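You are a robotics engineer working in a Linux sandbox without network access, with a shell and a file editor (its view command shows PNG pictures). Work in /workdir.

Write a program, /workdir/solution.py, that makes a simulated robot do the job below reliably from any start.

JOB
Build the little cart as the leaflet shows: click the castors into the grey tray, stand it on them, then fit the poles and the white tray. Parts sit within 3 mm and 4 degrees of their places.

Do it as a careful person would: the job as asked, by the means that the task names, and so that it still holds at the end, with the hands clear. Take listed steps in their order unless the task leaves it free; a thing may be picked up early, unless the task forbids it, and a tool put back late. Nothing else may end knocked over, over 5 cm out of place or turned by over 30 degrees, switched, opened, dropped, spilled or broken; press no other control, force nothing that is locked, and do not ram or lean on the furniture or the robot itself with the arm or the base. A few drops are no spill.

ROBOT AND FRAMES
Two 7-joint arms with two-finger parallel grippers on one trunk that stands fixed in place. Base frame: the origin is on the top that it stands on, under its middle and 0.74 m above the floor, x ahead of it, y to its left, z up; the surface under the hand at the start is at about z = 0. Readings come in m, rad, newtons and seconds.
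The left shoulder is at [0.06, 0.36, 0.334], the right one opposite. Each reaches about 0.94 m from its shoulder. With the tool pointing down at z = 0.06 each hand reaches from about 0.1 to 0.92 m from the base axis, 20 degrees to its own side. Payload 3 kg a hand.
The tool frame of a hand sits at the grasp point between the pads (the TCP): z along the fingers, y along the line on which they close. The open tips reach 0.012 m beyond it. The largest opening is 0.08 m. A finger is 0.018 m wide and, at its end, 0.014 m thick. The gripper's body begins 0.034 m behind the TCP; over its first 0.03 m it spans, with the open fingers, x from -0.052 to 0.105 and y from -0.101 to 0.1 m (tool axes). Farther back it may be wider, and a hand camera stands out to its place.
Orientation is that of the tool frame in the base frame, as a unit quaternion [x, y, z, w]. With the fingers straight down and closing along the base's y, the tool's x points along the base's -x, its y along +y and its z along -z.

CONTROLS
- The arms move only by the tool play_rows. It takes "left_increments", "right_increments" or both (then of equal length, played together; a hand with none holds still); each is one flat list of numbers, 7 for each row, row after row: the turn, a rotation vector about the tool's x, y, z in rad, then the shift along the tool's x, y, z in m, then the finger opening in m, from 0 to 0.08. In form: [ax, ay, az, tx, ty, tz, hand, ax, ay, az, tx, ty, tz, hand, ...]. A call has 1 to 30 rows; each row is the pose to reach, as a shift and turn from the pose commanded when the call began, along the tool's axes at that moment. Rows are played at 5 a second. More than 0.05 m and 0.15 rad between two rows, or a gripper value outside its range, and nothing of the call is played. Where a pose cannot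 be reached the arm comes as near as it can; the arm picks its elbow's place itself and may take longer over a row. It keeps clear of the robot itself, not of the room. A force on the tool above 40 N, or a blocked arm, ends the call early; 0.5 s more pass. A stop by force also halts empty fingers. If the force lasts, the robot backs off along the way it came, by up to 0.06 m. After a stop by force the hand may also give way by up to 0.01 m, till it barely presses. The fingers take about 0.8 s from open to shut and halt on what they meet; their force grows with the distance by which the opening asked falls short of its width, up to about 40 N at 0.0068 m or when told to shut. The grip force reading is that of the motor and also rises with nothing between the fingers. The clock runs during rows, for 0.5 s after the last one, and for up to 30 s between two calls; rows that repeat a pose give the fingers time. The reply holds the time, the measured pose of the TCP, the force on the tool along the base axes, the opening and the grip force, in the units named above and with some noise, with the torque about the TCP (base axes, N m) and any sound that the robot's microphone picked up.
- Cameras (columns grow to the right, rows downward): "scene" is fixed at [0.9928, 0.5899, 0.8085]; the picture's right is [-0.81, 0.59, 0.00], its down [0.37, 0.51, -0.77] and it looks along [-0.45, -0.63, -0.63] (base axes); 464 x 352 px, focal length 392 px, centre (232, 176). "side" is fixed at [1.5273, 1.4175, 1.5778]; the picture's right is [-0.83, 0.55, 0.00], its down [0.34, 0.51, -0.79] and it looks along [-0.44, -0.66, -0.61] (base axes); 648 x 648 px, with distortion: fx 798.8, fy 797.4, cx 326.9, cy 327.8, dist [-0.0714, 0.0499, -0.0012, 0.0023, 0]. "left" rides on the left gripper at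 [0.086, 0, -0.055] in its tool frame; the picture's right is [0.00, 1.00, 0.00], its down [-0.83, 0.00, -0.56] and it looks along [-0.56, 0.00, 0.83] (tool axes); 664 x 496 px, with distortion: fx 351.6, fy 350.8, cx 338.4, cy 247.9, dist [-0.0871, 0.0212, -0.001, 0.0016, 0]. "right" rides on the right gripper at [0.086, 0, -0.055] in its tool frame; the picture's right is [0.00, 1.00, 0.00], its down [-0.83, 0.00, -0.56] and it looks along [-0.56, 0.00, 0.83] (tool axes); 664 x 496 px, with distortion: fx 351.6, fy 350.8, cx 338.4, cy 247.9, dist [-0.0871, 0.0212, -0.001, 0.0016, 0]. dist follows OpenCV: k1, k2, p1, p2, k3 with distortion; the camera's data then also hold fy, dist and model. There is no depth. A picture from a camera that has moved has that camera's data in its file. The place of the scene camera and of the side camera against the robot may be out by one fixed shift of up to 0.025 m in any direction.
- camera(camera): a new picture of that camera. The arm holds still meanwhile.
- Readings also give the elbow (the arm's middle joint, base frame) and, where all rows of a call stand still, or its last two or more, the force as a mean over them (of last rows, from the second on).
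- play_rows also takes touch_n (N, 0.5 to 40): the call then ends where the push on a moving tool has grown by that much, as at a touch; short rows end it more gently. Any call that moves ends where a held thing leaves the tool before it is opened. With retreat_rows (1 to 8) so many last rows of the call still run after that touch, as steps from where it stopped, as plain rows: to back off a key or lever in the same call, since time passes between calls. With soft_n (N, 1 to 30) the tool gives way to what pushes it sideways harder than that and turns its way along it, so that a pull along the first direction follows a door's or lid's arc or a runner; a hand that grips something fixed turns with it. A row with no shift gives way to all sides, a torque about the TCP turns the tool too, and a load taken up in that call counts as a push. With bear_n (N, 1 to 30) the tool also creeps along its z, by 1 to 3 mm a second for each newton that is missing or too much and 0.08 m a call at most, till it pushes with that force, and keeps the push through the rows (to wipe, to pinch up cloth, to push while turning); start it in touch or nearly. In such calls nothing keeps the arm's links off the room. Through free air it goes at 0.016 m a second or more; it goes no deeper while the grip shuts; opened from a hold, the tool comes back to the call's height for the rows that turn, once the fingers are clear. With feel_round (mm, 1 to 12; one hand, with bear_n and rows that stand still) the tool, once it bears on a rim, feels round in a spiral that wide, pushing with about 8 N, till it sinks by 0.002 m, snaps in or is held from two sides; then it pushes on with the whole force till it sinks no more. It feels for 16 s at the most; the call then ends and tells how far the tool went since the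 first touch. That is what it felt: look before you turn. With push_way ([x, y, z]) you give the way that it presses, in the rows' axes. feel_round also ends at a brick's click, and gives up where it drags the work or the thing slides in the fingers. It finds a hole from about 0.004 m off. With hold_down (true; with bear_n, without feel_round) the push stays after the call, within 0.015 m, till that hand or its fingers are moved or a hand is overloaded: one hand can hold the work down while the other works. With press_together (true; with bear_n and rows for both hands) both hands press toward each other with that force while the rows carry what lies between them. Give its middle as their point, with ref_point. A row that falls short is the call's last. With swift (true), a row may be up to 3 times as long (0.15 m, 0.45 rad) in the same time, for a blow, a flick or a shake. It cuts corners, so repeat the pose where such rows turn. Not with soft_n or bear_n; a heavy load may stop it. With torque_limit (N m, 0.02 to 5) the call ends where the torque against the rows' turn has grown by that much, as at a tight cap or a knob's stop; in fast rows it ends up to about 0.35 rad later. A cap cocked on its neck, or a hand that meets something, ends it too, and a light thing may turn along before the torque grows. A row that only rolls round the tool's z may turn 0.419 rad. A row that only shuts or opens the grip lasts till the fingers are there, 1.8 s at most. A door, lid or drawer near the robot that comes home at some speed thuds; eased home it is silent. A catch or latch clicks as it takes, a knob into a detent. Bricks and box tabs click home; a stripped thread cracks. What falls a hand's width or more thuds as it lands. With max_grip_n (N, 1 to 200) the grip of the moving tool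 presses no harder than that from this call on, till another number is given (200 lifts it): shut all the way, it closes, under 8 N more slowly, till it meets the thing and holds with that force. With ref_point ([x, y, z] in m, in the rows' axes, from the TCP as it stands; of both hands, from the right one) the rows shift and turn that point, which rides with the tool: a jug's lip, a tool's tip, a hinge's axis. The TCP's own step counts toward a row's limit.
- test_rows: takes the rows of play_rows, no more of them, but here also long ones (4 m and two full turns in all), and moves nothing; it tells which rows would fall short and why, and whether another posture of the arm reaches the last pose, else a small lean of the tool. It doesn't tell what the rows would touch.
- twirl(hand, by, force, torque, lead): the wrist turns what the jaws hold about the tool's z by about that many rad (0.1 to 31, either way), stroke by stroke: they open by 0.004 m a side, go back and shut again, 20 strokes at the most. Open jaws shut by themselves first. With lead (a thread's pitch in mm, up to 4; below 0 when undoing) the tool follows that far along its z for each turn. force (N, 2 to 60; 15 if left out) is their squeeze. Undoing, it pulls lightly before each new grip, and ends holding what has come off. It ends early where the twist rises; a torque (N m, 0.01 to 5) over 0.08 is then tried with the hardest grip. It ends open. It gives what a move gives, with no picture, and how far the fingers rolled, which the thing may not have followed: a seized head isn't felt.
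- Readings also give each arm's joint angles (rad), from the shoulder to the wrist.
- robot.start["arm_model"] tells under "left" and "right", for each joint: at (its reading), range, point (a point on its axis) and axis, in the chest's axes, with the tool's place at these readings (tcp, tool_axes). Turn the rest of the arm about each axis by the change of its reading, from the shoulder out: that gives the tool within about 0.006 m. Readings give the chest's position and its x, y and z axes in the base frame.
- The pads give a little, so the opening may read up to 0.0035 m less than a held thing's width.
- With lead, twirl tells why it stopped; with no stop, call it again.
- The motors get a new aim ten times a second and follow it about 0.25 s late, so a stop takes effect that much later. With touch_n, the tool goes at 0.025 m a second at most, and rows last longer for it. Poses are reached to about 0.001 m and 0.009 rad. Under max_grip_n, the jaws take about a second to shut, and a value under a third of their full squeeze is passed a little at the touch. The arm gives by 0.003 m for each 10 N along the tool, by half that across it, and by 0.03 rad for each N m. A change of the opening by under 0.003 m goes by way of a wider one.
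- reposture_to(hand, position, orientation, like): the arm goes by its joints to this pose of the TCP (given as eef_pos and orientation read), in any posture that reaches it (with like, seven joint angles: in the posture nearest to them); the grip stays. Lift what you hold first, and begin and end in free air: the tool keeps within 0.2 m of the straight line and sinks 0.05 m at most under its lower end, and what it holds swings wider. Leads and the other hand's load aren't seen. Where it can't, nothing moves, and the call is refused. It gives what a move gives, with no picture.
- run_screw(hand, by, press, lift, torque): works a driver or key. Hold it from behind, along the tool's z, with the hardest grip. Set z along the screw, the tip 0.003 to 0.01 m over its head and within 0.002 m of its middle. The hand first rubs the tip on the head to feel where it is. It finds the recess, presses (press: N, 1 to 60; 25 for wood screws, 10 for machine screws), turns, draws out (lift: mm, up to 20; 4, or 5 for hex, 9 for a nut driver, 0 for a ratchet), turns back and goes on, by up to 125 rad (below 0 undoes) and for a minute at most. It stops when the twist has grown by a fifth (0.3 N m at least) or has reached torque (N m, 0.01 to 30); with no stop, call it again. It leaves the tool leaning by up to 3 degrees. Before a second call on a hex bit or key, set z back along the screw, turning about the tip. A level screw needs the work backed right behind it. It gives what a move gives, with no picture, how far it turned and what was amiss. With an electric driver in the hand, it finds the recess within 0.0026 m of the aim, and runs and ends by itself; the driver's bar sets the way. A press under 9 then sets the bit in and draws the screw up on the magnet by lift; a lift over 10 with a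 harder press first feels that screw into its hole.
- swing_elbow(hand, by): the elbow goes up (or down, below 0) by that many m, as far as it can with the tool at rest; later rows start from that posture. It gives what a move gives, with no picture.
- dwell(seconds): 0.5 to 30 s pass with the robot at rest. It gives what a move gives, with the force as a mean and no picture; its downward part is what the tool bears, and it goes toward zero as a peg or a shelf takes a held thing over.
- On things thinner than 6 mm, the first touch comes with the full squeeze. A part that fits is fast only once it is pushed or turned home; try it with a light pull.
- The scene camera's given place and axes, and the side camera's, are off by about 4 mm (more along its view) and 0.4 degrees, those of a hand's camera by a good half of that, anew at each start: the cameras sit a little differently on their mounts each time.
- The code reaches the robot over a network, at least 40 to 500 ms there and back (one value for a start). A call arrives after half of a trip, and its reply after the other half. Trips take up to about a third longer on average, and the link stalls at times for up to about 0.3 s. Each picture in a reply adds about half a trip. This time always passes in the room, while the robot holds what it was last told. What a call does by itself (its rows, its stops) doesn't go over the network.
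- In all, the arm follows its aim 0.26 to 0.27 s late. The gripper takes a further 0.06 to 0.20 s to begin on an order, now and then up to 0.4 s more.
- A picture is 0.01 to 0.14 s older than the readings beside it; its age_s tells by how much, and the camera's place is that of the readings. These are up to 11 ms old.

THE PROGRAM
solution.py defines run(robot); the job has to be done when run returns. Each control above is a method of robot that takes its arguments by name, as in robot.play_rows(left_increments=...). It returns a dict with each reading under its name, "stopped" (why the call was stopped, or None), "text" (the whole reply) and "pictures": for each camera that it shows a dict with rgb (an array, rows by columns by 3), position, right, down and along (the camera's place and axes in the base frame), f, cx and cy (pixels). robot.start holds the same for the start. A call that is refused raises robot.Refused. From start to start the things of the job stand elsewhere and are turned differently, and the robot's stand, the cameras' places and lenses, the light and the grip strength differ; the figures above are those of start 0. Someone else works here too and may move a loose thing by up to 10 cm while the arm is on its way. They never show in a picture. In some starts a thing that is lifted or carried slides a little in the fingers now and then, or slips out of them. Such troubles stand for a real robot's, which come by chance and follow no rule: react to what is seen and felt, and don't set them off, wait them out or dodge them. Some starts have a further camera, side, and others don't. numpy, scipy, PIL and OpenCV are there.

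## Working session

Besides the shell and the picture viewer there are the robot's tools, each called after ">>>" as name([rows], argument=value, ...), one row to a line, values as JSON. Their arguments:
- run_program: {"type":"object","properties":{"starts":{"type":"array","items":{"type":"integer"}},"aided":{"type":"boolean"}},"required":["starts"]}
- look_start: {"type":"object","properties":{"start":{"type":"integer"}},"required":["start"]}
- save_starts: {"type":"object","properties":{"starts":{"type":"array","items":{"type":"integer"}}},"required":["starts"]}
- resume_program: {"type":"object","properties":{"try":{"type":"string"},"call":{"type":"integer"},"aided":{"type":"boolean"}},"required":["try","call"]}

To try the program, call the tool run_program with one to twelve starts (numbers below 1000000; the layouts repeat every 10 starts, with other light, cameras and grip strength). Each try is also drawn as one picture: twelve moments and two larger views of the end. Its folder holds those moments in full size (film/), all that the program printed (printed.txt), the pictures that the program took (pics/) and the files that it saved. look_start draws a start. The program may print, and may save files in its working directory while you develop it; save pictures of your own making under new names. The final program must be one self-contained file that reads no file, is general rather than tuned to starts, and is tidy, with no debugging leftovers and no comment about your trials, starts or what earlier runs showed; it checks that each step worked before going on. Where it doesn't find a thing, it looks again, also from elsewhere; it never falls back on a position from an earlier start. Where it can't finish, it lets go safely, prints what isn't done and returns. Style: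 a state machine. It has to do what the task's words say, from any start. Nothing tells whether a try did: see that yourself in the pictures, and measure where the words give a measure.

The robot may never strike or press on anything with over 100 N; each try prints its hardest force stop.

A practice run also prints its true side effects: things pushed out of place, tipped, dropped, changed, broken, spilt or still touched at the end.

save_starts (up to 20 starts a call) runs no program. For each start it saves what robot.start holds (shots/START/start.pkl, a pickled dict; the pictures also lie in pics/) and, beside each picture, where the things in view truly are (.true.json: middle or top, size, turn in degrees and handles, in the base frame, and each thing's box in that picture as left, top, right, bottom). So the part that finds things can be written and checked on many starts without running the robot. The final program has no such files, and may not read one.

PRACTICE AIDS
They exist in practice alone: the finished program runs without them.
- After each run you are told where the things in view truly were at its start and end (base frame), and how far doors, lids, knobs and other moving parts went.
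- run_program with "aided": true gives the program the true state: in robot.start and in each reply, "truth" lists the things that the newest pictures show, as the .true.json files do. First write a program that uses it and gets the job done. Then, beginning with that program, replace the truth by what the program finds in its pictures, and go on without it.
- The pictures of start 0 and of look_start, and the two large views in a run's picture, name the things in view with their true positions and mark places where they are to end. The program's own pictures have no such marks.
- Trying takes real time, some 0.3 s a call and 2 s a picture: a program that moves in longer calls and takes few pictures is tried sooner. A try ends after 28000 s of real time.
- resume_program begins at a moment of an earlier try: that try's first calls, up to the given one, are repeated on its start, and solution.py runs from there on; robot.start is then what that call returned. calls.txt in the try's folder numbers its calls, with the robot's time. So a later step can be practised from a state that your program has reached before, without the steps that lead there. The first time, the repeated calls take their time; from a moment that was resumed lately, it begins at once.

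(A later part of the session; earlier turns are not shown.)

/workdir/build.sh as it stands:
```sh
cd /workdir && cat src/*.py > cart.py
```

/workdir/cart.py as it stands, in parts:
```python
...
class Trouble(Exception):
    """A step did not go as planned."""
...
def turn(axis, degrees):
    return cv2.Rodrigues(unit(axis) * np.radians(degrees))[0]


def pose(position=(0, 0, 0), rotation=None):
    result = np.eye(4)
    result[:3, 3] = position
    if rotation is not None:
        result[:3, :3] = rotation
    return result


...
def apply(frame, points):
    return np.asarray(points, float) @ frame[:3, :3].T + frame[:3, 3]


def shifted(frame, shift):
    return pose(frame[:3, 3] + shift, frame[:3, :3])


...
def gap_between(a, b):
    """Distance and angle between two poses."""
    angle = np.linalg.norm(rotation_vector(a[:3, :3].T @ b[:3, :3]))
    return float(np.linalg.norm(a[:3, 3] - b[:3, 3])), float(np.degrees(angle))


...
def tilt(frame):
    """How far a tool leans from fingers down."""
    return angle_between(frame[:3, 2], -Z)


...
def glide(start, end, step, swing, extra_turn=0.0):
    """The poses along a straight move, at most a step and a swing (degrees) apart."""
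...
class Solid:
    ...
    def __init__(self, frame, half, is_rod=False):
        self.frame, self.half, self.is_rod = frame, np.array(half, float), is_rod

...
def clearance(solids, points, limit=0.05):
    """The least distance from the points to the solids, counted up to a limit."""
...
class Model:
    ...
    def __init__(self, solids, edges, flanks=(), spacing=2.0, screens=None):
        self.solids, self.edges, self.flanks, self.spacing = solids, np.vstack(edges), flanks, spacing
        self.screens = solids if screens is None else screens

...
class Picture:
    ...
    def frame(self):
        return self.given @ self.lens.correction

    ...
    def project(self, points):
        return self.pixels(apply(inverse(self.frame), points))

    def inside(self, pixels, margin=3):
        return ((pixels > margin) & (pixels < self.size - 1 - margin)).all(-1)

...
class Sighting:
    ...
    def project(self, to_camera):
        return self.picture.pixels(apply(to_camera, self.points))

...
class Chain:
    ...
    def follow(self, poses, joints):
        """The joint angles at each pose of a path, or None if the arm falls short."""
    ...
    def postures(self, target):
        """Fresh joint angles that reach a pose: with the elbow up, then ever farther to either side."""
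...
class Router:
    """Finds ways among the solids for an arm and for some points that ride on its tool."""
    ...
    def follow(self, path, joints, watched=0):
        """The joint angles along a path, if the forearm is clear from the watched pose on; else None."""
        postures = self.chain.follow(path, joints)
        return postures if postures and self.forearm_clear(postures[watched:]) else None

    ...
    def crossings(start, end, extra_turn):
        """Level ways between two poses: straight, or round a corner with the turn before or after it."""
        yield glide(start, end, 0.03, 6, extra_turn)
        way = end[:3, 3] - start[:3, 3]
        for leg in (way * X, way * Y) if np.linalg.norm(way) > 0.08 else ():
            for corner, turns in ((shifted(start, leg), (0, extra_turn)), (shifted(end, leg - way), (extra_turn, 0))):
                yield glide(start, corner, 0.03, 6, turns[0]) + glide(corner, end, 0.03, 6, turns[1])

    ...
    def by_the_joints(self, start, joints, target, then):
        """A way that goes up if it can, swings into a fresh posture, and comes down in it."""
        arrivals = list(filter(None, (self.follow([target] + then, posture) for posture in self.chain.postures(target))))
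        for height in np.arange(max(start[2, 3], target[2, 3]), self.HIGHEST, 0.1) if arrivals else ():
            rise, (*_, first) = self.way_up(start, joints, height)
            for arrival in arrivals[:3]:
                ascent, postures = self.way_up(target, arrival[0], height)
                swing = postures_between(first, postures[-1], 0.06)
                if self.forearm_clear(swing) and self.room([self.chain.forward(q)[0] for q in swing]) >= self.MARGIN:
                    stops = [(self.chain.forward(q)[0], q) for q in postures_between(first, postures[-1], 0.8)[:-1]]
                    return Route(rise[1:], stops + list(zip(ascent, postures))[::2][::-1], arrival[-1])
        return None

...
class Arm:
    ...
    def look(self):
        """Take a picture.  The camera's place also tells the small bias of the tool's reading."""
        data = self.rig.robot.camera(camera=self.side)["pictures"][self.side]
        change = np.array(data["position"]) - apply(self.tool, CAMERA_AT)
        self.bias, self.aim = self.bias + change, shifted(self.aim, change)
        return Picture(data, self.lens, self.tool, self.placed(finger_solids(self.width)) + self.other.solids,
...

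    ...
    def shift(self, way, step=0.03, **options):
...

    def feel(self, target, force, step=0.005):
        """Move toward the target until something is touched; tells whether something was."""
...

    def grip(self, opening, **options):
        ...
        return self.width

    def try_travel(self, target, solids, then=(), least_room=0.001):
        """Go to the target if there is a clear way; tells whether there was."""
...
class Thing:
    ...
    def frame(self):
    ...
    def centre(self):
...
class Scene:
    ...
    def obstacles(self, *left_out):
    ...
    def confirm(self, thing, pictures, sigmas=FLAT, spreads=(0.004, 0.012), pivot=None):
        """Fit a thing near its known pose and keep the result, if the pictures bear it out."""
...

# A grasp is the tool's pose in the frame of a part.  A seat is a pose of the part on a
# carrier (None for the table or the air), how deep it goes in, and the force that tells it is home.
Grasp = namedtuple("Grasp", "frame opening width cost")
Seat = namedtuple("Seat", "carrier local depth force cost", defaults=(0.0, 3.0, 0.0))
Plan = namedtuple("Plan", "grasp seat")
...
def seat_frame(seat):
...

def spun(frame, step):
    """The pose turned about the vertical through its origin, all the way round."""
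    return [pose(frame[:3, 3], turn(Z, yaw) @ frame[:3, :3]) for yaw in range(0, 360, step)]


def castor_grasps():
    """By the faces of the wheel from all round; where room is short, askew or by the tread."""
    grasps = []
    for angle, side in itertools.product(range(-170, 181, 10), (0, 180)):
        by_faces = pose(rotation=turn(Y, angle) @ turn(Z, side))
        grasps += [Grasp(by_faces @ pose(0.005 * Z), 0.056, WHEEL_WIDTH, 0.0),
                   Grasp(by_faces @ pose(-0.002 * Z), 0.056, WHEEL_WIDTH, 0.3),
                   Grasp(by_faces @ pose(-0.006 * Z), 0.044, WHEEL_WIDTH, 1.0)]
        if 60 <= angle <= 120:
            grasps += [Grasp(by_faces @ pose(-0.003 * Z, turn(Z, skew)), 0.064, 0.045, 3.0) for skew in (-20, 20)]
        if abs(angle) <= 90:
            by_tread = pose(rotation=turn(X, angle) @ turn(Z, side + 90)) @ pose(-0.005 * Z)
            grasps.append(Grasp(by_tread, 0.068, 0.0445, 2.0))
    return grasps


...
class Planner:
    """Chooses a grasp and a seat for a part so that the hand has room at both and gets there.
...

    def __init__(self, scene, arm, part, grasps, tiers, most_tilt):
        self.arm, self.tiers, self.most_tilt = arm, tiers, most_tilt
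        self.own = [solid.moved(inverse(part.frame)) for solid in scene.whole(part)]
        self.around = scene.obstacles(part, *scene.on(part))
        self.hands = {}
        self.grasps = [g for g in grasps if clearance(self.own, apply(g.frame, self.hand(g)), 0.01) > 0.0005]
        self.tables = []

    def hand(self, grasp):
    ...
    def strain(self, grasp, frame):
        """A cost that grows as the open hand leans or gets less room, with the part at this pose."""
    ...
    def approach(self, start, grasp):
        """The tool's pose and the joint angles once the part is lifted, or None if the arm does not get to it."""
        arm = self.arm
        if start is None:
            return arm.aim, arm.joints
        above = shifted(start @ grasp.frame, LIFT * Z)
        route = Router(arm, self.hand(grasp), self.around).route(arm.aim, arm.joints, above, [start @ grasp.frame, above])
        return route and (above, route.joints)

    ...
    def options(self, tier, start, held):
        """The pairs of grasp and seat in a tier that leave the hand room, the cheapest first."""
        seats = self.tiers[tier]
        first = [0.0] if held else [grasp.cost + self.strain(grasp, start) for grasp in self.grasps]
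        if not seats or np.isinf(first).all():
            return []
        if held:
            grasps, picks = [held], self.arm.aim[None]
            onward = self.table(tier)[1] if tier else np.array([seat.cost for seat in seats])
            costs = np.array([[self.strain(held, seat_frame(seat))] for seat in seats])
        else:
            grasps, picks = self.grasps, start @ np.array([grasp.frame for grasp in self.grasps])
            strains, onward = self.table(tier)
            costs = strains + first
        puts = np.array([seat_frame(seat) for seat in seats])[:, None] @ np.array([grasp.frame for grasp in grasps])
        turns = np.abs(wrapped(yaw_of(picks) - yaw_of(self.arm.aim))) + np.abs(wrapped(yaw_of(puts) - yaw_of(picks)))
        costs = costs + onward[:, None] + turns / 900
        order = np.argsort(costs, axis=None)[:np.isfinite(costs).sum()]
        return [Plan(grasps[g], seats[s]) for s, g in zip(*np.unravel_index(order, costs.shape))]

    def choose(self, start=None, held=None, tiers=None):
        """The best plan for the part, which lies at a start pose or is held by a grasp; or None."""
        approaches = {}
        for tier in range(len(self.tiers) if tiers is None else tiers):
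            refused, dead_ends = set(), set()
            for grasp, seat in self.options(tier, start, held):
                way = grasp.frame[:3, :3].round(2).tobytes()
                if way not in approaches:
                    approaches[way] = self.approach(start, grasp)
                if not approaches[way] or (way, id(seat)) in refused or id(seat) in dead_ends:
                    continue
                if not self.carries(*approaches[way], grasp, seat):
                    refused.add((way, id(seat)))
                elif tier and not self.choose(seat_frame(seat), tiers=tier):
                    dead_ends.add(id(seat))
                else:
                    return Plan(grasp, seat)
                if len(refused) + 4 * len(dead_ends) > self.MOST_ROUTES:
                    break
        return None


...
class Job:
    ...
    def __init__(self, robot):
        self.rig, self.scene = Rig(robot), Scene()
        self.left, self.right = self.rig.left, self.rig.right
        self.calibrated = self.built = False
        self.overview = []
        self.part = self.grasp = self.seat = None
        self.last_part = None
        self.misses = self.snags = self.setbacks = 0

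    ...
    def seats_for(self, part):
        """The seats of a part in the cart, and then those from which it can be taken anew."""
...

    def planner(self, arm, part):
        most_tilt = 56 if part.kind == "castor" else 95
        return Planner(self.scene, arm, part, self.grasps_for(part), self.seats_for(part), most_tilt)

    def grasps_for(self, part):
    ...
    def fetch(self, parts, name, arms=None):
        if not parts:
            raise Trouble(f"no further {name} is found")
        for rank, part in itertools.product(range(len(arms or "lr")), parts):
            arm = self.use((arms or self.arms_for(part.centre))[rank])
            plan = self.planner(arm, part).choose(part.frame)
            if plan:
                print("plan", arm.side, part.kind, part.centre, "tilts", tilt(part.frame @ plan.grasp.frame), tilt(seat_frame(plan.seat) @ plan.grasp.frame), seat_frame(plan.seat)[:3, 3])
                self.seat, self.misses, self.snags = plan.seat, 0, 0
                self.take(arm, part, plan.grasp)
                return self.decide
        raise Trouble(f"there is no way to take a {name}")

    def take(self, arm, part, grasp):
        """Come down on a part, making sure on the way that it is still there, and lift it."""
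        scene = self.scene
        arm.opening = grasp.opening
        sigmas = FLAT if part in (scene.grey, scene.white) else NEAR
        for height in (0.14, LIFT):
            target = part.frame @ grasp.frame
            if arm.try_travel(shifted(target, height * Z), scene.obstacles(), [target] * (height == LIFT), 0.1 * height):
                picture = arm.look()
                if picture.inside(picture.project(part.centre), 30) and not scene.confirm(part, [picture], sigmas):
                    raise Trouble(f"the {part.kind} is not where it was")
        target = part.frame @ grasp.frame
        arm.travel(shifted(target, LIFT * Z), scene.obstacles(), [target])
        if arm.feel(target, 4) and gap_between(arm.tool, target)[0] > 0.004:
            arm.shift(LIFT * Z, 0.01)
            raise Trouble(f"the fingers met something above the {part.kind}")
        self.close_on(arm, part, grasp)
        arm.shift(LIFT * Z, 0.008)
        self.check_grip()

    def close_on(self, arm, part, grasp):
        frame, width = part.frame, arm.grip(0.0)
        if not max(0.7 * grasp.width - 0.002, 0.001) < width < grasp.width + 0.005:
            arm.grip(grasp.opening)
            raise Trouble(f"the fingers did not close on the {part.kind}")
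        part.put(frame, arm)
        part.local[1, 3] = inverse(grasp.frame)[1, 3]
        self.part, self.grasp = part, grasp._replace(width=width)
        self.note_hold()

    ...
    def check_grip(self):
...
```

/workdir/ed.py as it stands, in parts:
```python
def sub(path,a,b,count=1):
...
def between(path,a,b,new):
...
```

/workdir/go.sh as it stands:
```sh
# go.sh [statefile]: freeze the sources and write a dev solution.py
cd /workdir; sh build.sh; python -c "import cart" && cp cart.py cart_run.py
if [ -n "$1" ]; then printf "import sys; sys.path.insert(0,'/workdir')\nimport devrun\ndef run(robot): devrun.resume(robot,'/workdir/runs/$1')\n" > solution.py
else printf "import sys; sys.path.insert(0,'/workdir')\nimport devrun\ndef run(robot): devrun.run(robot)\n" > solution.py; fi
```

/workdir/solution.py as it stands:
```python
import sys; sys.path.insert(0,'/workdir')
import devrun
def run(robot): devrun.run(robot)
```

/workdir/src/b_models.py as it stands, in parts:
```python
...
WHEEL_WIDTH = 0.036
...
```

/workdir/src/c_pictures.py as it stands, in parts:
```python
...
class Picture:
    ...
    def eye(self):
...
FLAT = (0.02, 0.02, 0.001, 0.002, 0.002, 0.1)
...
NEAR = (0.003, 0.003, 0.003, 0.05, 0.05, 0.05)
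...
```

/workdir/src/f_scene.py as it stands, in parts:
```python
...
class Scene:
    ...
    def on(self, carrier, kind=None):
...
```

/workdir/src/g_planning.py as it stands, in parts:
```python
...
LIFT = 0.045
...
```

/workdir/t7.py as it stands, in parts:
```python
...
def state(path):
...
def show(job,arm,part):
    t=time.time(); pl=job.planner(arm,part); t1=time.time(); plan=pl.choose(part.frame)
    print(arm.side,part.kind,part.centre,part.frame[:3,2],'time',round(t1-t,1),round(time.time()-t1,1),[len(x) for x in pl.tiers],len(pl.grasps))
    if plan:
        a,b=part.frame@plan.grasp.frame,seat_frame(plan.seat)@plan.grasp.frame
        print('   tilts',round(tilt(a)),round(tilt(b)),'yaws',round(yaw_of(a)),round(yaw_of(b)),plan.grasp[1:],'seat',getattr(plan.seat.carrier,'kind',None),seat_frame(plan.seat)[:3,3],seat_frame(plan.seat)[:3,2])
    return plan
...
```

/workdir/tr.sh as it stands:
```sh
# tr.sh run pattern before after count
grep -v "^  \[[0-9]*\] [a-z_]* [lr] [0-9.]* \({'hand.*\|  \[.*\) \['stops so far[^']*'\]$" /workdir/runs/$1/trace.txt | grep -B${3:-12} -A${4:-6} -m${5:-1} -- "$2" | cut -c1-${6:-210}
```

```bash
cd /workdir; cp -r src /tmp/src_ctx7_begin; cat ed.py; python - <<'E'
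from ed import *
sub(E,'''        """Level ways between two poses: straight, or round a corner with the turn before or after it."""
        yield glide(start, end, 0.03, 6, extra_turn)
        way = end[:3, 3] - start[:3, 3]
        for leg in (way * X, way * Y) if np.linalg.norm(way) > 0.08 else ():
''','''        """Level ways between two poses: straight, bowed, or round a corner with the turn before or after it."""
        straight, way = glide(start, end, 0.03, 6, extra_turn), end[:3, 3] - start[:3, 3]
        yield straight
        if np.linalg.norm(way) < 0.08:
            return
        bulge = np.sin(np.linspace(0, np.pi, len(straight) + 1)[1:])
        for bow in (0.15, -0.15, 0.3, -0.3):
            yield [shifted(frame, bow * share * np.cross(way, Z)) for frame, share in zip(straight, bulge)]
        for leg in (way * X, way * Y):
''')
sub(E,'''        arrivals = list(filter(None, (self.follow([target] + then, posture) for posture in self.chain.postures(target))))
''','''        arrivals = [self.follow([target] + then, posture) for posture in self.chain.postures(target)]
        arrivals = [arrival for arrival in arrivals if arrival and all(map(self.chain.at_ease, arrival))]
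''')
sub(G,'''# A grasp is the tool's pose in the frame of a part.  A seat is a pose of the part on a
# carrier (None for the table or the air), how deep it goes in, and the force that tells it is home.
Grasp = namedtuple("Grasp", "frame opening width cost")
''','''# A grasp is the tool's pose in the frame of a part; it may begin askew, so that the closing
# fingers turn the part about its middle.  A seat is a pose of the part on a carrier (None for
# the table or the air), how deep it goes in, and the force that tells it is home.
Grasp = namedtuple("Grasp", "frame opening width cost askew", defaults=(np.eye(4),))
''')
sub(G,'''def spun(frame, step):''','''def pick(frame, grasp):
    """The pose of the open hand on a part that lies at this pose."""
    return frame @ grasp.askew @ grasp.frame


def spun(frame, step):''')
sub(G,'''        if 60 <= angle <= 120:
            grasps += [Grasp(by_faces @ pose(-0.003 * Z, turn(Z, skew)), 0.064, 0.045, 3.0) for skew in (-20, 20)]
''','''        grasps += [Grasp(by_faces @ pose(depth * Z), 0.062, WHEEL_WIDTH, 2.0, pose(rotation=turn(by_faces[:3, k], skew)))
                   for (k, depth), skew in itertools.product(((0, -0.01), (2, -0.003)), (-20, 20))]
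''')
sub(G,'''        self.grasps = [g for g in grasps if clearance(self.own, apply(g.frame, self.hand(g)), 0.01) > 0.0005]
''','''        self.grasps = [g for g in grasps if clearance(self.own, apply(pick(pose(), g), self.hand(g)), 0.01) > 0.0005]
''')
sub(G,'''    def __init__(self, scene, arm, part, grasps, tiers, most_tilt):
        self.arm, self.tiers, self.most_tilt = arm, tiers, most_tilt
''','''    def __init__(self, scene, arm, part, grasps, tiers, most_tilt, shunned):
        self.arm, self.tiers, self.most_tilt, self.shunned = arm, tiers, most_tilt, shunned
''')
sub(G,'''        above = shifted(start @ grasp.frame, LIFT * Z)
        route = Router(arm, self.hand(grasp), self.around).route(arm.aim, arm.joints, above, [start @ grasp.frame, above])
''','''        there = pick(start, grasp)
        if any(distance < 0.03 and angle < 15 for distance, angle in (gap_between(there, other) for other in self.shunned)):
            return None
        above = shifted(there, LIFT * Z)
        route = Router(arm, self.hand(grasp), self.around).route(arm.aim, arm.joints, above, [there, above])
''')
sub(G,'''[grasp.cost + self.strain(grasp, start) for grasp in self.grasps]''','''[grasp.cost + self.strain(grasp, start @ grasp.askew) for grasp in self.grasps]''')
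sub(G,'''self.grasps, start @ np.array([grasp.frame for grasp in self.grasps])''','''self.grasps, np.array([pick(start, grasp) for grasp in self.grasps])''')
sub(G,'''way = grasp.frame[:3, :3].round(2).tobytes()''','''way = pick(pose(), grasp)[:3, :3].round(2).tobytes()''')
sub(H,'''    def planner(self, arm, part):
        most_tilt = 56 if part.kind == "castor" else 95
        return Planner(self.scene, arm, part, self.grasps_for(part), self.seats_for(part), most_tilt)
''','''    def planner(self, arm, part):
        most_tilt = 56 if part.kind == "castor" else 95
        return Planner(self.scene, arm, part, self.grasps_for(part), self.seats_for(part), most_tilt, self.failed_picks)
''')
sub(H,'''        self.last_part = None
''','''        self.last_part, self.failed_picks = None, []
''')
between(H,'''                print("plan", arm.side''','''    def take(self''','''                print("plan", arm.side, part.kind, part.centre, "tilts", round(tilt(pick(part.frame, plan.grasp))), round(tilt(seat_frame(plan.seat) @ plan.grasp.frame)), plan.grasp.cost, seat_frame(plan.seat)[:3, 3])
                self.seat, self.misses, self.snags = plan.seat, 0, 0
                self.failed_picks.append(pick(part.frame, plan.grasp))
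                if self.take(arm, part, plan.grasp):
                    self.failed_picks = []
                return self.decide
        self.failed_picks = []
        raise Trouble(f"there is no way to take a {name}")

''')
between(H,'''    def take(self''','''    def close_on''','''    def take(self, arm, part, grasp):
        """Come down on a part, making sure on the way that it is still there, and lift it.

        Tells whether the way to it was still clear after these closer looks.
        """
        scene = self.scene
        arm.opening = grasp.opening
        sigmas = FLAT if part in (scene.grey, scene.white) else NEAR
        for height in (0.14, LIFT):
            target = pick(part.frame, grasp)
            if arm.try_travel(shifted(target, height * Z), scene.obstacles(), [target] * (height == LIFT), 0.1 * height):
                picture = arm.look()
                if picture.inside(picture.project(part.centre), 30) and not scene.confirm(part, [picture], sigmas):
                    raise Trouble(f"the {part.kind} is not where it was")
        target = pick(part.frame, grasp)
        if not arm.try_travel(shifted(target, LIFT * Z), scene.obstacles(), [target]):
            return False
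        if arm.feel(target, 4) and gap_between(arm.tool, target)[0] > 0.004:
            arm.shift(LIFT * Z, 0.01)
            raise Trouble(f"the fingers met something above the {part.kind}")
        self.close_on(arm, part, grasp)
        arm.shift(LIFT * Z, 0.008)
        self.check_grip()
        return True

''')
sub(H,'''        frame, width = part.frame, arm.grip(0.0)''','''        frame, width = part.frame @ grasp.askew, arm.grip(0.0)''')
sub(H,'''grasp._replace(width=width)''','''grasp._replace(width=width, askew=pose())''')
E
sed -i 's/a,b=part.frame@plan.grasp.frame,/a,b=pick(part.frame,plan.grasp),/; s/plan.grasp\[1:\]/plan.grasp[1:4]/; s/job=pickle.load(open(.runs\/.+path,.rb.)); devrun.relink(cart,job); sc=job.scene/&; job.__dict__.setdefault("failed_picks",[])/' t7.py
python - <<'E'
from t7 import *
job=state('026_start3/state63.pkl'); job2=state('026_start3/state75.pkl'); sc=job2.scene; sc.unknown=[]
job2.rig.reading=job.rig.reading; job2.right.aim=job.right.aim
arm=job2.right
part=[p for p in sc.on(None,'castor') if p.centre[0]<0.4][0]
for arm in (job2.right,):
  for i in range(4):
    plan=show(job2,arm,part)
    if not plan: break
    pl=job2.planner(arm,part); g=plan.grasp; T=pick(part.frame,g); print('   room',clearance(pl.around,apply(T,pl.hand(g))), clearance(pl.own,apply(pick(pose(),g),pl.hand(g))),T[:3,2])
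    for h in (0.14,LIFT):
        t=time.time(); r=Router(arm,pl.hand(g),pl.around).route(arm.aim,arm.joints,shifted(T,h*Z),[T] if h==LIFT else []); print('  ',h,r and (len(r.path),len(r.stops),r.joints))
    job2.failed_picks.append(T)
E
```

```text
def sub(path,a,b,count=1):
    path='/workdir/src/'+path; s=open(path).read(); assert a in s,(path,a); open(path,'w').write(s.replace(a,b,count))
def between(path,a,b,new):
    path='/workdir/src/'+path; s=open(path).read(); i=s.index(a); j=s.index(b,i) if b else len(s); open(path,'w').write(s[:i]+new+s[j:])
A,B,C,D,E,F,G,H='a_geometry.py b_models.py c_pictures.py d_search.py e_arms.py f_scene.py g_planning.py h_job.py'.split()
right castor [ 0.3341 -0.3588  0.0221] [-0.6975  0.0978 -0.7098] time 0.2 0.7 [2, 48, 112] 526
   tilts 21 40 yaws 172 0 (0.062, 0.036, 2.0) seat grey tray [0.5569 0.0362 0.0695] [ 0.0007  0.0004 -1.    ]
   room 0.003838883471941168 0.007004363449267083 [-0.1285 -0.3338 -0.9338]
   0.14 (10, 0, array([-0.147 , -0.4665,  0.3678,  2.9767, -0.2081,  0.8089, -2.6805]))
   0.045 (6, 5, array([ 0.1148,  0.1777, -0.0862,  2.8734, -0.9566,  0.3965, -2.0383]))
right castor [ 0.3341 -0.3588  0.0221] [-0.6975  0.0978 -0.7098] time 0.2 13.1 [2, 48, 112] 526
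```

```bash
cd /workdir; sh go.sh
```

```text
(no output)
```

>>> run_program(starts=[3,0,4,5])

```text
start 3: the program ran to its end; ended at 712 s after 339 calls; force stops 0; side effects: none; picture: runs/027_start3/film.png
truly, at the start (base frame, m): grey cart tray middle [0.489, -0.087, 0.021], turned 90.0 degrees; cart pole middle [0.465, -0.443, 0.099], turned 0.0 degrees; cart pole middle [0.465, -0.363, 0.099], turned 0.0 degrees; cart pole middle [0.395, -0.443, 0.099], turned 0.0 degrees; cart pole middle [0.395, -0.363, 0.099], turned 0.0 degrees; white cart tray middle [0.531, 0.264, 0.021], turned 124.0 degrees; castor middle [0.615, -0.443, 0.043], turned 90.0 degrees; castor middle [0.328, -0.358, 0.016], turned -99.0 degrees; castor middle [0.535, -0.443, 0.043], turned 90.0 degrees; castor middle [0.547, -0.617, 0.021], turned -146.0 degrees; cart parts board middle [0.51, -0.403, 0.02], turned 90.0 degrees; cart leaflet middle [0.161, -0.069, 0.133], turned 89.0 degrees
truly, at the end (base frame, m): grey cart tray middle [0.48, -0.091, 0.068], turned -90.0 degrees; cart pole middle [0.403, 0.033, 0.155], turned 0.0 degrees; cart pole middle [0.401, -0.213, 0.155], turned 0.0 degrees; cart pole middle [0.559, 0.032, 0.155], turned 0.0 degrees; cart pole middle [0.557, -0.214, 0.155], turned 0.0 degrees; white cart tray middle [0.48, -0.091, 0.245], turned 90.0 degrees; castor middle [0.391, -0.213, 0.029], turned -90.0 degrees; castor middle [0.547, -0.214, 0.029], turned -90.0 degrees; castor middle [0.393, 0.033, 0.029], turned -90.0 degrees; castor middle [0.549, 0.032, 0.029], turned -90.0 degrees; cart parts board middle [0.51, -0.403, 0.02], turned 90.0 degrees
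The cart is built. | t 712.5 calls 339

start 0: the program ran to its end; ended at 800 s after 321 calls; force stops 0; side effects: none; picture: runs/027_start0/film.png
truly, at the start (base frame, m): grey cart tray middle [0.459, -0.073, 0.021], turned 84.0 degrees; cart pole middle [0.465, -0.443, 0.099], turned 0.0 degrees; cart pole middle [0.465, -0.363, 0.099], turned 0.0 degrees; cart pole middle [0.395, -0.443, 0.099], turned 0.0 degrees; cart pole middle [0.395, -0.363, 0.099], turned 0.0 degrees; white cart tray middle [0.488, 0.26, 0.021], turned 114.0 degrees; castor middle [0.615, -0.443, 0.043], turned 90.0 degrees; castor middle [0.615, -0.363, 0.043], turned 90.0 degrees; castor middle [0.566, -0.53, 0.021], turned -118.0 degrees; castor middle [0.535, -0.363, 0.043], turned 90.0 degrees; cart parts board middle [0.51, -0.403, 0.02], turned 90.0 degrees; cart leaflet middle [0.175, -0.068, 0.133], turned 90.0 degrees
truly, at the end (base frame, m): grey cart tray middle [0.479, -0.091, 0.068], turned -90.0 degrees; cart pole middle [0.401, 0.032, 0.155], turned 0.0 degrees; cart pole middle [0.401, -0.214, 0.155], turned 0.0 degrees; cart pole middle [0.558, 0.032, 0.155], turned 1.0 degrees; cart pole middle [0.557, -0.214, 0.155], turned 0.0 degrees; white cart tray middle [0.479, -0.091, 0.245], turned 90.0 degrees; castor middle [0.391, -0.214, 0.029], turned -90.0 degrees; castor middle [0.391, 0.032, 0.029], turned -90.0 degrees; castor middle [0.547, -0.214, 0.029], turned -90.0 degrees; castor middle [0.547, 0.032, 0.029], turned -90.0 degrees; cart parts board middle [0.51, -0.403, 0.02], turned 90.0 degrees
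fetch_grey_tray: the grey tray has slipped out of the fingers; fetch_white_tray: the white tray has slipped out of the fingers; The cart is built. | t 800.1 calls 321

start 4: the program ran to its end; ended at 648 s after 276 calls; force stops 0; side effects: none; picture: runs/027_start4/film.png
truly, at the start (base frame, m): grey cart tray middle [0.468, -0.078, 0.021], turned 91.0 degrees; cart pole middle [0.465, -0.443, 0.099], turned 0.0 degrees; cart pole middle [0.465, -0.363, 0.099], turned 0.0 degrees; cart pole middle [0.395, -0.443, 0.099], turned 0.0 degrees; cart pole middle [0.395, -0.363, 0.099], turned 0.0 degrees; white cart tray middle [0.512, 0.326, 0.021], turned 25.0 degrees; castor middle [0.615, -0.443, 0.043], turned 90.0 degrees; castor middle [0.615, -0.363, 0.043], turned 90.0 degrees; castor middle [0.535, -0.443, 0.043], turned 90.0 degrees; castor middle [0.535, -0.363, 0.043], turned 90.0 degrees; cart parts board middle [0.51, -0.403, 0.02], turned 90.0 degrees; cart leaflet middle [0.201, -0.009, 0.133], turned 91.0 degrees
truly, at the end (base frame, m): grey cart tray middle [0.48, -0.071, 0.068], turned -90.0 degrees; cart pole middle [0.403, 0.052, 0.155], turned 0.0 degrees; cart pole middle [0.402, -0.193, 0.155], turned 0.0 degrees; cart pole middle [0.558, -0.194, 0.155], turned 0.0 degrees; cart pole middle [0.559, 0.052, 0.155], turned 0.0 degrees; white cart tray middle [0.481, -0.071, 0.245], turned 90.0 degrees; castor middle [0.393, 0.052, 0.029], turned -90.0 degrees; castor middle [0.392, -0.194, 0.029], turned -89.0 degrees; castor middle [0.549, 0.052, 0.029], turned -89.0 degrees; castor middle [0.548, -0.194, 0.029], turned -90.0 degrees; cart parts board middle [0.51, -0.403, 0.02], turned 90.0 degrees
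place: the right arm stopped: stopped in row 1 (right hand): the held thing left the tool;; place: the right arm stopped: stopped (right hand): the held thing left the tool; the comm; The cart is built. | t 647.5 calls 276

start 5: the program ran to its end; ended at 533 s after 173 calls; force stops 0; side effects: tr castor1 is still touched; picture: runs/027_start5/film.png
truly, at the start (base frame, m): grey cart tray middle [0.459, -0.08, 0.021], turned 90.0 degrees; cart pole middle [0.465, -0.443, 0.099], turned 0.0 degrees; cart pole middle [0.465, -0.363, 0.099], turned 0.0 degrees; cart pole middle [0.395, -0.443, 0.099], turned 0.0 degrees; cart pole middle [0.395, -0.363, 0.099], turned 0.0 degrees; white cart tray middle [0.569, 0.298, 0.021], turned -114.0 degrees; castor middle [0.615, -0.443, 0.043], turned 90.0 degrees; castor middle [0.694, -0.425, 0.021], turned 179.0 degrees; castor middle [0.445, -0.504, 0.022], turned -2.0 degrees; castor middle [0.535, -0.363, 0.043], turned 90.0 degrees; cart parts board middle [0.51, -0.403, 0.02], turned 90.0 degrees; cart leaflet middle [0.185, -0.087, 0.133], turned 89.0 degrees
truly, at the end (base frame, m): grey cart tray middle [0.459, -0.079, 0.021], turned 90.0 degrees; cart pole middle [0.465, -0.443, 0.099], turned 0.0 degrees; cart pole middle [0.465, -0.363, 0.099], turned 0.0 degrees; cart pole middle [0.395, -0.443, 0.099], turned 0.0 degrees; cart pole middle [0.395, -0.363, 0.099], turned 0.0 degrees; white cart tray middle [0.569, 0.298, 0.021], turned -114.0 degrees; castor middle [0.371, -0.203, 0.06], turned 90.0 degrees; castor middle [0.447, -0.517, 0.36], turned 135.0 degrees; castor middle [0.302, -0.218, 0.016], turned -136.0 degrees; castor middle [0.371, 0.043, 0.06], turned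 90.0 degrees; cart parts board middle [0.51, -0.403, 0.02], turned 90.0 degrees
place: the right arm stopped: stopped in row 25 (right hand): the held thing left the tool; place: it does not show how the castor lies in the fingers; place: the castor does not go home; set_down: there is no place to put the castor down; set_down: there is no place to put the castor down; set_down: there is no place to put the castor down; set_down: there is no place to put the castor down; finish: there is no place to put the castor down; Not done: clicking in the castors, standing the grey tray on its castors, fitting the pole | t 532.9 calls 173
```

```bash
cd /workdir; sh tr.sh 027_start0 "grey tray has slipped" 8 14 1 200; echo ...;  sh tr.sh 027_start0 "white tray has slipped" 6 12 1 200; echo ------; sh tr.sh 027_start4 "^place: " 3 16 2 200
```

```text
  [132] play_ r 332.0 {'touch_n': 10.0}  [0.538, 0.0406, 0.0641] F [-2.0, -0.5, 4.9] [-0.06, -0.24, -0.09] g 0.0356 ['heard: snap']
  high 0.2 True [-2.  -0.5  4.9]
== fetch_grey_tray call 134 pic 34 t 336 real 429 cpu 51
    fit grey tray pic34 [0.94] moved 1.5 0.2 -> [456.86 -74.66   1.03] yaw 83.68 z [-0.0004  0.     -1.    ]
plan right grey tray [ 0.4569 -0.0747  0.001 ] tilts 0 90 0 [0.48 0.04 0.27]
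  [138] play_ r 354.3   [0.4163, -0.0714, 0.1843] F [-0.2, 0.0, 0.6] [-0.02, -0.02, 0.04] g 0.0305 ['the right upper arm leant on something, up to 4 N']
    fit grey tray pic35 [0.93] moved 0.4 0.0 -> [456.57 -74.93   1.15] yaw 83.66 z [-0.0001 -0.0001 -1.    ]
    fit grey tray pic36 [0.96] moved 1.1 0.0 -> [456.44 -76.05   1.28] yaw 83.65 z [ 0.0002 -0.0004 -1.    ]
fetch_grey_tray: the grey tray has slipped out of the fingers
== recover call 152 pic 37 t 379 real 471 cpu 53
== survey call 153 pic 37 t 381 real 472 cpu 53
    fit board pic40 [0.93] moved 0.6 0.1 -> [ 509.19 -403.02    0.57] yaw -0.27 z [-0.0003 -0.0005  1.    ]
    fit white tray pic40 [0.93] moved 0.6 0.0 -> [487.3  260.22  40.17] yaw -65.48 z [ 0.0007 -0.0005  1.    ]
    fit grey tray pic40 [0.89] moved 0.1 0.0 -> [447.96 -73.26   0.52] yaw 84.18 z [-0.0001 -0.0006 -1.    ]
    things boa@-[ 509. -403.    1.] whi@-[487. 260.  40.] cas@gr cas@gr cas@gr cas@gr pol@bo pol@bo pol@bo pol@bo gre@-[448. -73.   1.]
== fetch_grey_tray call 168 pic 41 t 413 real 506 cpu 60
    fit grey tray pic41 [0.93] moved 1.0 0.2 -> [447.53 -74.1    0.91] yaw 83.97 z [-0.0001 -0.0006 -1.    ]
plan right grey tray [ 0.4475 -0.0741  0.0009] tilts 0 90 0 [0.48 0.04 0.27]
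    fit grey tray pic42 [0.97] moved 0.2 0.1 -> [447.61 -73.89   0.81] yaw 84.02 z [-0.0002 -0.0006 -1.    ]
    fit grey tray pic43 [0.91] moved 2.1 0.0 -> [447.95 -71.85   0.89] yaw 84.02 z [-0.0004 -0.0007 -1.    ]
== hand_over call 178 pic 44 t 443 real 534 cpu 61
    hold 1 0.68 [2.9 0.8 0.6] 0.4
    hold 4 0.68 [2.9 0.8 0.6] 0.4
...
  miss [-0.1  0.2 28.8]
  high -1.1 False [-0.6 -0.2  3.8]
== fetch_white_tray call 267 pic 60 t 663 real 829 cpu 88
plan left white tray [0.4873 0.2602 0.0402] tilts 0 0 0.0 [ 0.4783 -0.0898  0.2672]
    fit white tray pic60 [0.85] moved 0.9 0.0 -> [486.41 260.04  40.18] yaw -65.48 z [ 0.001  -0.0003  1.    ]
    fit white tray pic61 [0.75] moved 0.6 0.0 -> [486.89 260.46  40.13] yaw -65.49 z [ 0.001  -0.0004  1.    ]
fetch_white_tray: the white tray has slipped out of the fingers
== recover call 276 pic 62 t 688 real 853 cpu 88
== survey call 277 pic 62 t 690 real 854 cpu 88
    fit board pic65 [0.92] moved 0.3 0.0 -> [ 509.33 -403.13    0.34] yaw -0.27 z [-0.0001 -0.0003  1.    ]
    fit white tray pic65 [0.92] moved 0.1 0.0 -> [486.7  260.05  40.15] yaw -64.92 z [ 0.0006 -0.0007  1.    ]
    fit grey tray pic65 [0.79] moved 1.4 0.1 -> [478.73 -89.74  88.88] yaw -90.13 z [ 0.0005 -0.0001  1.    ]
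    things boa@-[ 509. -403.    0.] cas@gr cas@gr cas@gr cas@gr pol@gr pol@gr pol@gr pol@gr gre@-[479. -90.  89.] whi@-[487. 260.  40.]
== fetch_white_tray call 286 pic 66 t 712 real 881 cpu 94
plan left white tray [0.4867 0.26   0.0401] tilts 0 0 0.0 [ 0.4788 -0.0898  0.2659]
    fit white tray pic66 [0.92] moved 0.8 0.1 -> [487.26 259.64  39.79] yaw -64.83 z [ 0.0004 -0.0006  1.    ]
    fit white tray pic67 [0.83] moved 0.3 0.1 -> [487.54 259.77  39.9 ] yaw -64.77 z [ 0.0005 -0.0006  1.    ]
== place call 305 pic 68 t 752 real 916 cpu 95
    hold 1 0.84 [ 0.5 -0.3 -0.9] 0.5
------
    fit castor pic18 [0.91] moved 0.6 0.3 -> [ 615.22 -443.05   52.39] yaw -0.04 z [-0.0037 -0.0032 -1.    ]
== place call 64 pic 19 t 149 real 170 cpu 23
  [65] play_ r 150.5  stopped in row 1 (right hand): the held thing left the tool; the comma [0.6153, -0.4427, 0.0995] F [0.3, -0.5, 0.5] [-0.01, 0.01, 0.01] g 0.0002 
place: the right arm stopped: stopped in row 1 (right hand): the held thing left the tool; the commanded pose is now the measured one
== recover call 65 pic 19 t 150 real 172 cpu 23
== survey call 66 pic 19 t 152 real 172 cpu 23
    fit board pic22 [0.79] moved 0.3 0.0 -> [ 509.57 -402.63    0.67] yaw 0.14 z [0.0007 0.001  1.    ]
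    fit white tray pic22 [0.93] moved 0.2 0.0 -> [511.86 326.09  40.05] yaw 25.09 z [0.0002 0.0002 1.    ]
    fit grey tray pic22 [0.92] moved 1.7 0.1 -> [467.37 -76.95   0.94] yaw 90.79 z [ 0.0003  0.0004 -1.    ]
    things boa@-[ 510. -403.    1.] whi@-[512. 326.  40.] gre@-[467. -77.   1.] cas@gr pol@bo pol@bo pol@bo pol@bo cas@bo cas@bo cas@bo
== fetch_castor call 76 pic 23 t 175 real 200 cpu 29
plan right castor [ 0.6104 -0.4421  0.0514] tilts 1 0 0.3 [ 0.381  -0.2012  0.0694]
    fit castor pic23 [0.73] moved 1.1 0.7 -> [ 609.71 -442.99   51.71] yaw 0.08 z [-0.004  -0.0076 -1.    ]
    fit castor pic24 [0.79] moved 0.7 0.8 -> [ 609.44 -442.74   52.25] yaw 0.05 z [ 0.0086 -0.012  -0.9999]
== place call 84 pic 25 t 199 real 226 cpu 30
  [85] play_ r 201.3   [0.6092, -0.4422, 0.2073] F [-0.9, 0.1, -1.1] [-0.01, 0.01, -0.01] g 0.0001 ['heard: thud']
  [86] repos r 202.2  stopped (right hand): the held thing left the tool; the commanded pose [0.6091, -0.4421, 0.207] F [0.0, 0.3, 0.8] [-0.05, 0.0, -0.03] g 0.0001 
place: the right arm stopped: stopped (right hand): the held thing left the tool; the commanded pose is now the measured one
== recover call 86 pic 25 t 202 real 231 cpu 31
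== survey call 87 pic 25 t 204 real 232 cpu 31
    fit board pic28 [0.75] moved 0.2 0.0 -> [ 509.64 -402.51    0.48] yaw 0.11 z [0.001  0.0012 1.    ]
    fit white tray pic28 [0.9] moved 0.6 0.0 -> [511.36 326.2   40.32] yaw 25.10 z [0.0002 0.0009 1.    ]
    fit grey tray pic28 [0.94] moved 0.3 0.1 -> [467.06 -77.09   0.89] yaw 90.88 z [ 0.0004  0.0006 -1.    ]
    things boa@-[ 510. -403.    0.] whi@-[511. 326.  40.] gre@-[467. -77.   1.] cas@gr pol@bo pol@bo pol@bo pol@bo cas@bo cas@bo cas@bo
== fetch_castor call 97 pic 29 t 225 real 259 cpu 35
plan right castor [ 0.6122 -0.4441  0.0518] tilts 1 0 0.0 [ 0.3809 -0.2015  0.0693]
    fit castor pic29 [0.65, 0.65] moved 1.2 0.6 -> [ 611.17 -444.59   51.95] yaw 3.10 z [-0.0076  0.0136 -0.9999]
    fit castor pic30 [0.82] moved 1.5 2.9 -> [ 609.64 -444.61   52.05] yaw 3.22 z [ 0.0418  0.0276 -0.9987]
== place call 109 pic 31 t 253 real 286 cpu 36
    hold 1 0.9 [-0.7  0.  -0.2] 6.9
    fit grey tray pic31 [0.87] moved 1.3 0.0 -> [468.19 -77.66   0.82] yaw 90.88 z [ 0.0005  0.0005 -1.    ]
  miss [ 0.4 -0.2 16.8]
  [119] play_ r 268.9 {'touch_n': 10.0} stopped in row 10 (right hand): the force on the tool changed by as mu [0.3803, -0.2019, 0.0645] F [-0.4, -0.3, 1.4] [0.02, -0.06, 0.03] g 0.0356 ['heard: snap'
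  high 0.4 True [-0.4 -0.3  1.4]
```

```bash
cd /workdir; sh tr.sh 027_start5 "^place: " 10 75 1 190
```

```text
  [66] play_ r 186.5 {'touch_n': 10.0}  [0.3712, 0.0432, 0.0706] F [-0.9, 0.2, 6.9] [-0.06, 0.04, 0.01] g 0.0359 ['heard: snap']
  high 0.0 True [-0.9  0.2  6.9]
== fetch_castor call 68 pic 20 t 191 real 212 cpu 22
stray [ 0.6891 -0.4183  0.0205] [ 0.693  -0.4162  0.0203] [-0.0085 -0.9942  0.1075] 0.8240637884998513
stray [ 0.4437 -0.5017  0.0237] [ 0.4454 -0.5     0.0323] [-0.0378 -0.4641 -0.885 ] 0.7790890669099506
plan right castor [ 0.4454 -0.5     0.0323] tilts 22 50 0.3 [0.5249 0.0446 0.0698]
    fit castor pic24 [0.82] moved 0.2 1.2 -> [ 445.49 -499.99   32.06] yaw -91.82 z [-0.0216 -0.4531 -0.8912]
    fit castor pic25 [0.89] moved 0.9 2.0 -> [ 445.42 -499.27   31.47] yaw -92.15 z [-0.0203 -0.4844 -0.8746]
== place call 85 pic 26 t 248 real 278 cpu 35
  [86] play_ r 254.7  stopped in row 25 (right hand): the held thing left the tool; the comm [0.525, -0.1324, 0.2099] F [-0.9, 0.9, 0.5] [-0.05, -0.02, 0.04] g 0.0001 ['heard: thud, thud']
place: the right arm stopped: stopped in row 25 (right hand): the held thing left the tool; the commanded pose is now the measured one
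== recover call 86 pic 26 t 255 real 287 cpu 35
== survey call 87 pic 26 t 257 real 289 cpu 35
    fit board pic29 [0.95] moved 0.1 0.1 -> [ 509.44 -402.39    0.21] yaw 0.15 z [ 0.0001 -0.0007  1.    ]
    fit white tray pic29 [0.94] moved 0.3 0.0 -> [567.69 298.17  40.31] yaw 66.53 z [0.0005 0.0013 1.    ]
    fit grey tray pic29 [0.9] moved 0.7 0.2 -> [458.02 -78.45   0.73] yaw 90.25 z [-0.0003  0.0005 -1.    ]
    things boa@-[ 509. -402.    0.] whi@-[568. 298.  40.] gre@-[458. -78.   1.] cas@gr cas@gr pol@bo pol@bo pol@bo pol@bo str@-[ 688. -416.   21.] str@-[ 312. -222.   20.]
== fetch_castor call 97 pic 30 t 285 real 319 cpu 39
stray [ 0.6883 -0.4162  0.0205] [ 0.6937 -0.4163  0.0201] [-0.0342 -0.9939  0.1044] 0.7381306511185796
stray [ 0.3118 -0.2223  0.0205] [ 0.3057 -0.2226  0.0233] [-0.4942  0.5011 -0.7104] 0.8016748452179746
plan right castor [ 0.6937 -0.4163  0.0201] tilts 49 50 2.0 [ 0.633  -0.3671  0.0517]
    fit castor pic34 [0.84] moved 0.7 0.8 -> [ 693.24 -415.97   19.74] yaw -82.16 z [-0.0285 -0.9951  0.0948]
    fit castor pic35 [0.77] moved 0.9 1.0 -> [ 693.73 -416.03   20.46] yaw -91.17 z [-0.0198 -0.9952  0.0963]
== place call 122 pic 36 t 348 real 396 cpu 52
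    hold 1 0.69 [ 1.7 -0.   1.9] 10.3
    hold 4 0.69 [ 1.7 -0.   1.9] 10.3
    hold 36 0.69 [ 1.7 -0.   1.9] 10.3
    fit board pic36 [0.98] moved 1.5 0.1 -> [ 508.88 -403.17    1.34] yaw 0.25 z [-0.0006 -0.0009  1.    ]
== place call 124 pic 37 t 354 real 411 cpu 58
    hold 1 0.57 [-0.3 -1.8 -0.3] 7.6
    hold 4 0.57 [-0.3 -1.8 -0.3] 7.6
    hold 36 0.65 [-0.5 -2.7 -0.1] 11.7
    fit board pic39 [0.69, 0.69] moved 1.0 0.1 -> [ 508.57 -402.24    1.04] yaw 0.18 z [-0.0007 -0.0008  1.    ]
== place call 131 pic 40 t 377 real 449 cpu 71
    hold 1 0.55 [0.  0.3 0. ] 1.1
    hold 4 0.55 [0.  0.3 0. ] 1.1
    hold 36 0.58 [ 4.5  0.8 -0.7] 5.5
place: it does not show how the castor lies in the fingers
== recover call 139 pic 43 t 415 real 498 cpu 84
== survey call 139 pic 43 t 415 real 498 cpu 84
    fit board pic46 [0.98] moved 2.4 0.1 -> [ 509.82 -401.99   -1.04] yaw 0.12 z [-0.0006 -0.0005  1.    ]
    fit white tray pic46 [0.93] moved 0.2 0.1 -> [567.82 298.32  40.3 ] yaw 66.48 z [0.0004 0.0012 1.    ]
    fit grey tray pic46 [0.91] moved 1.3 0.1 -> [458.47 -79.01  -0.34] yaw 90.22 z [-0.0007  0.0015 -1.    ]
    things boa@-[ 510. -402.   -1.] whi@-[568. 298.  40.] gre@-[458. -79.  -0.] cas@gr cas@gr cas@ri pol@bo pol@bo pol@bo pol@bo str@-[ 312. -218.   20.]
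== place call 154 pic 47 t 457 real 546 cpu 91
    hold 1 0.69 [ 0.4 -0.3 -0.4] 3.2
    hold 4 0.69 [ 0.4 -0.3 -0.4] 3.2
    hold 36 0.7 [ 0.4 -0.5 -0.4] 2.7
    fit board pic49 [0.62, 0.62] moved 2.7 0.1 -> [ 508.28 -402.06    1.17] yaw 0.19 z [-0.0009 -0.0005  1.    ]
  miss [-0.5  0.5 16.6]
  [165] play_ r 505.7 {'touch_n': 5.0} stopped in row 5 (right hand): the force on the tool changed by as muc [0.6419, -0.3716, 0.0705] F [0.0, 0.1, -0.3] [0.01, -0.05, -0.02] g 0.039 
  high 10.3 False [ 0.   0.1 -0.3]
place: the castor does not go home
== recover call 166 pic 50 t 508 real 606 cpu 105
== set_down call 166 pic 50 t 508 real 606 cpu 105
set_down: there is no place to put the castor down
== recover call 168 pic 50 t 516 real 614 cpu 106
== set_down call 168 pic 50 t 516 real 614 cpu 106
set_down: there is no place to put the castor down
== recover call 168 pic 50 t 516 real 614 cpu 106
== set_down call 168 pic 50 t 516 real 614 cpu 106
set_down: there is no place to put the castor down
== recover call 168 pic 50 t 516 real 615 cpu 106
== set_down call 168 pic 50 t 516 real 615 cpu 106
set_down: there is no place to put the castor down
== recover call 168 pic 50 t 516 real 615 cpu 107
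== set_down call 168 pic 50 t 516 real 615 cpu 107
set_down: there is no place to put the castor down
== recover call 168 pic 50 t 516 real 615 cpu 107
== set_down call 168 pic 50 t 516 real 615 cpu 107
set_down: there is no place to put the castor down
== finish call 168 pic 50 t 516 real 616 cpu 107
== set_down call 168 pic 50 t 516 real 616 cpu 107
finish: there is no place to put the castor down
Not done: clicking in the castors, standing the grey tray on its castors, fitting the poles, fitting the white tray.
```

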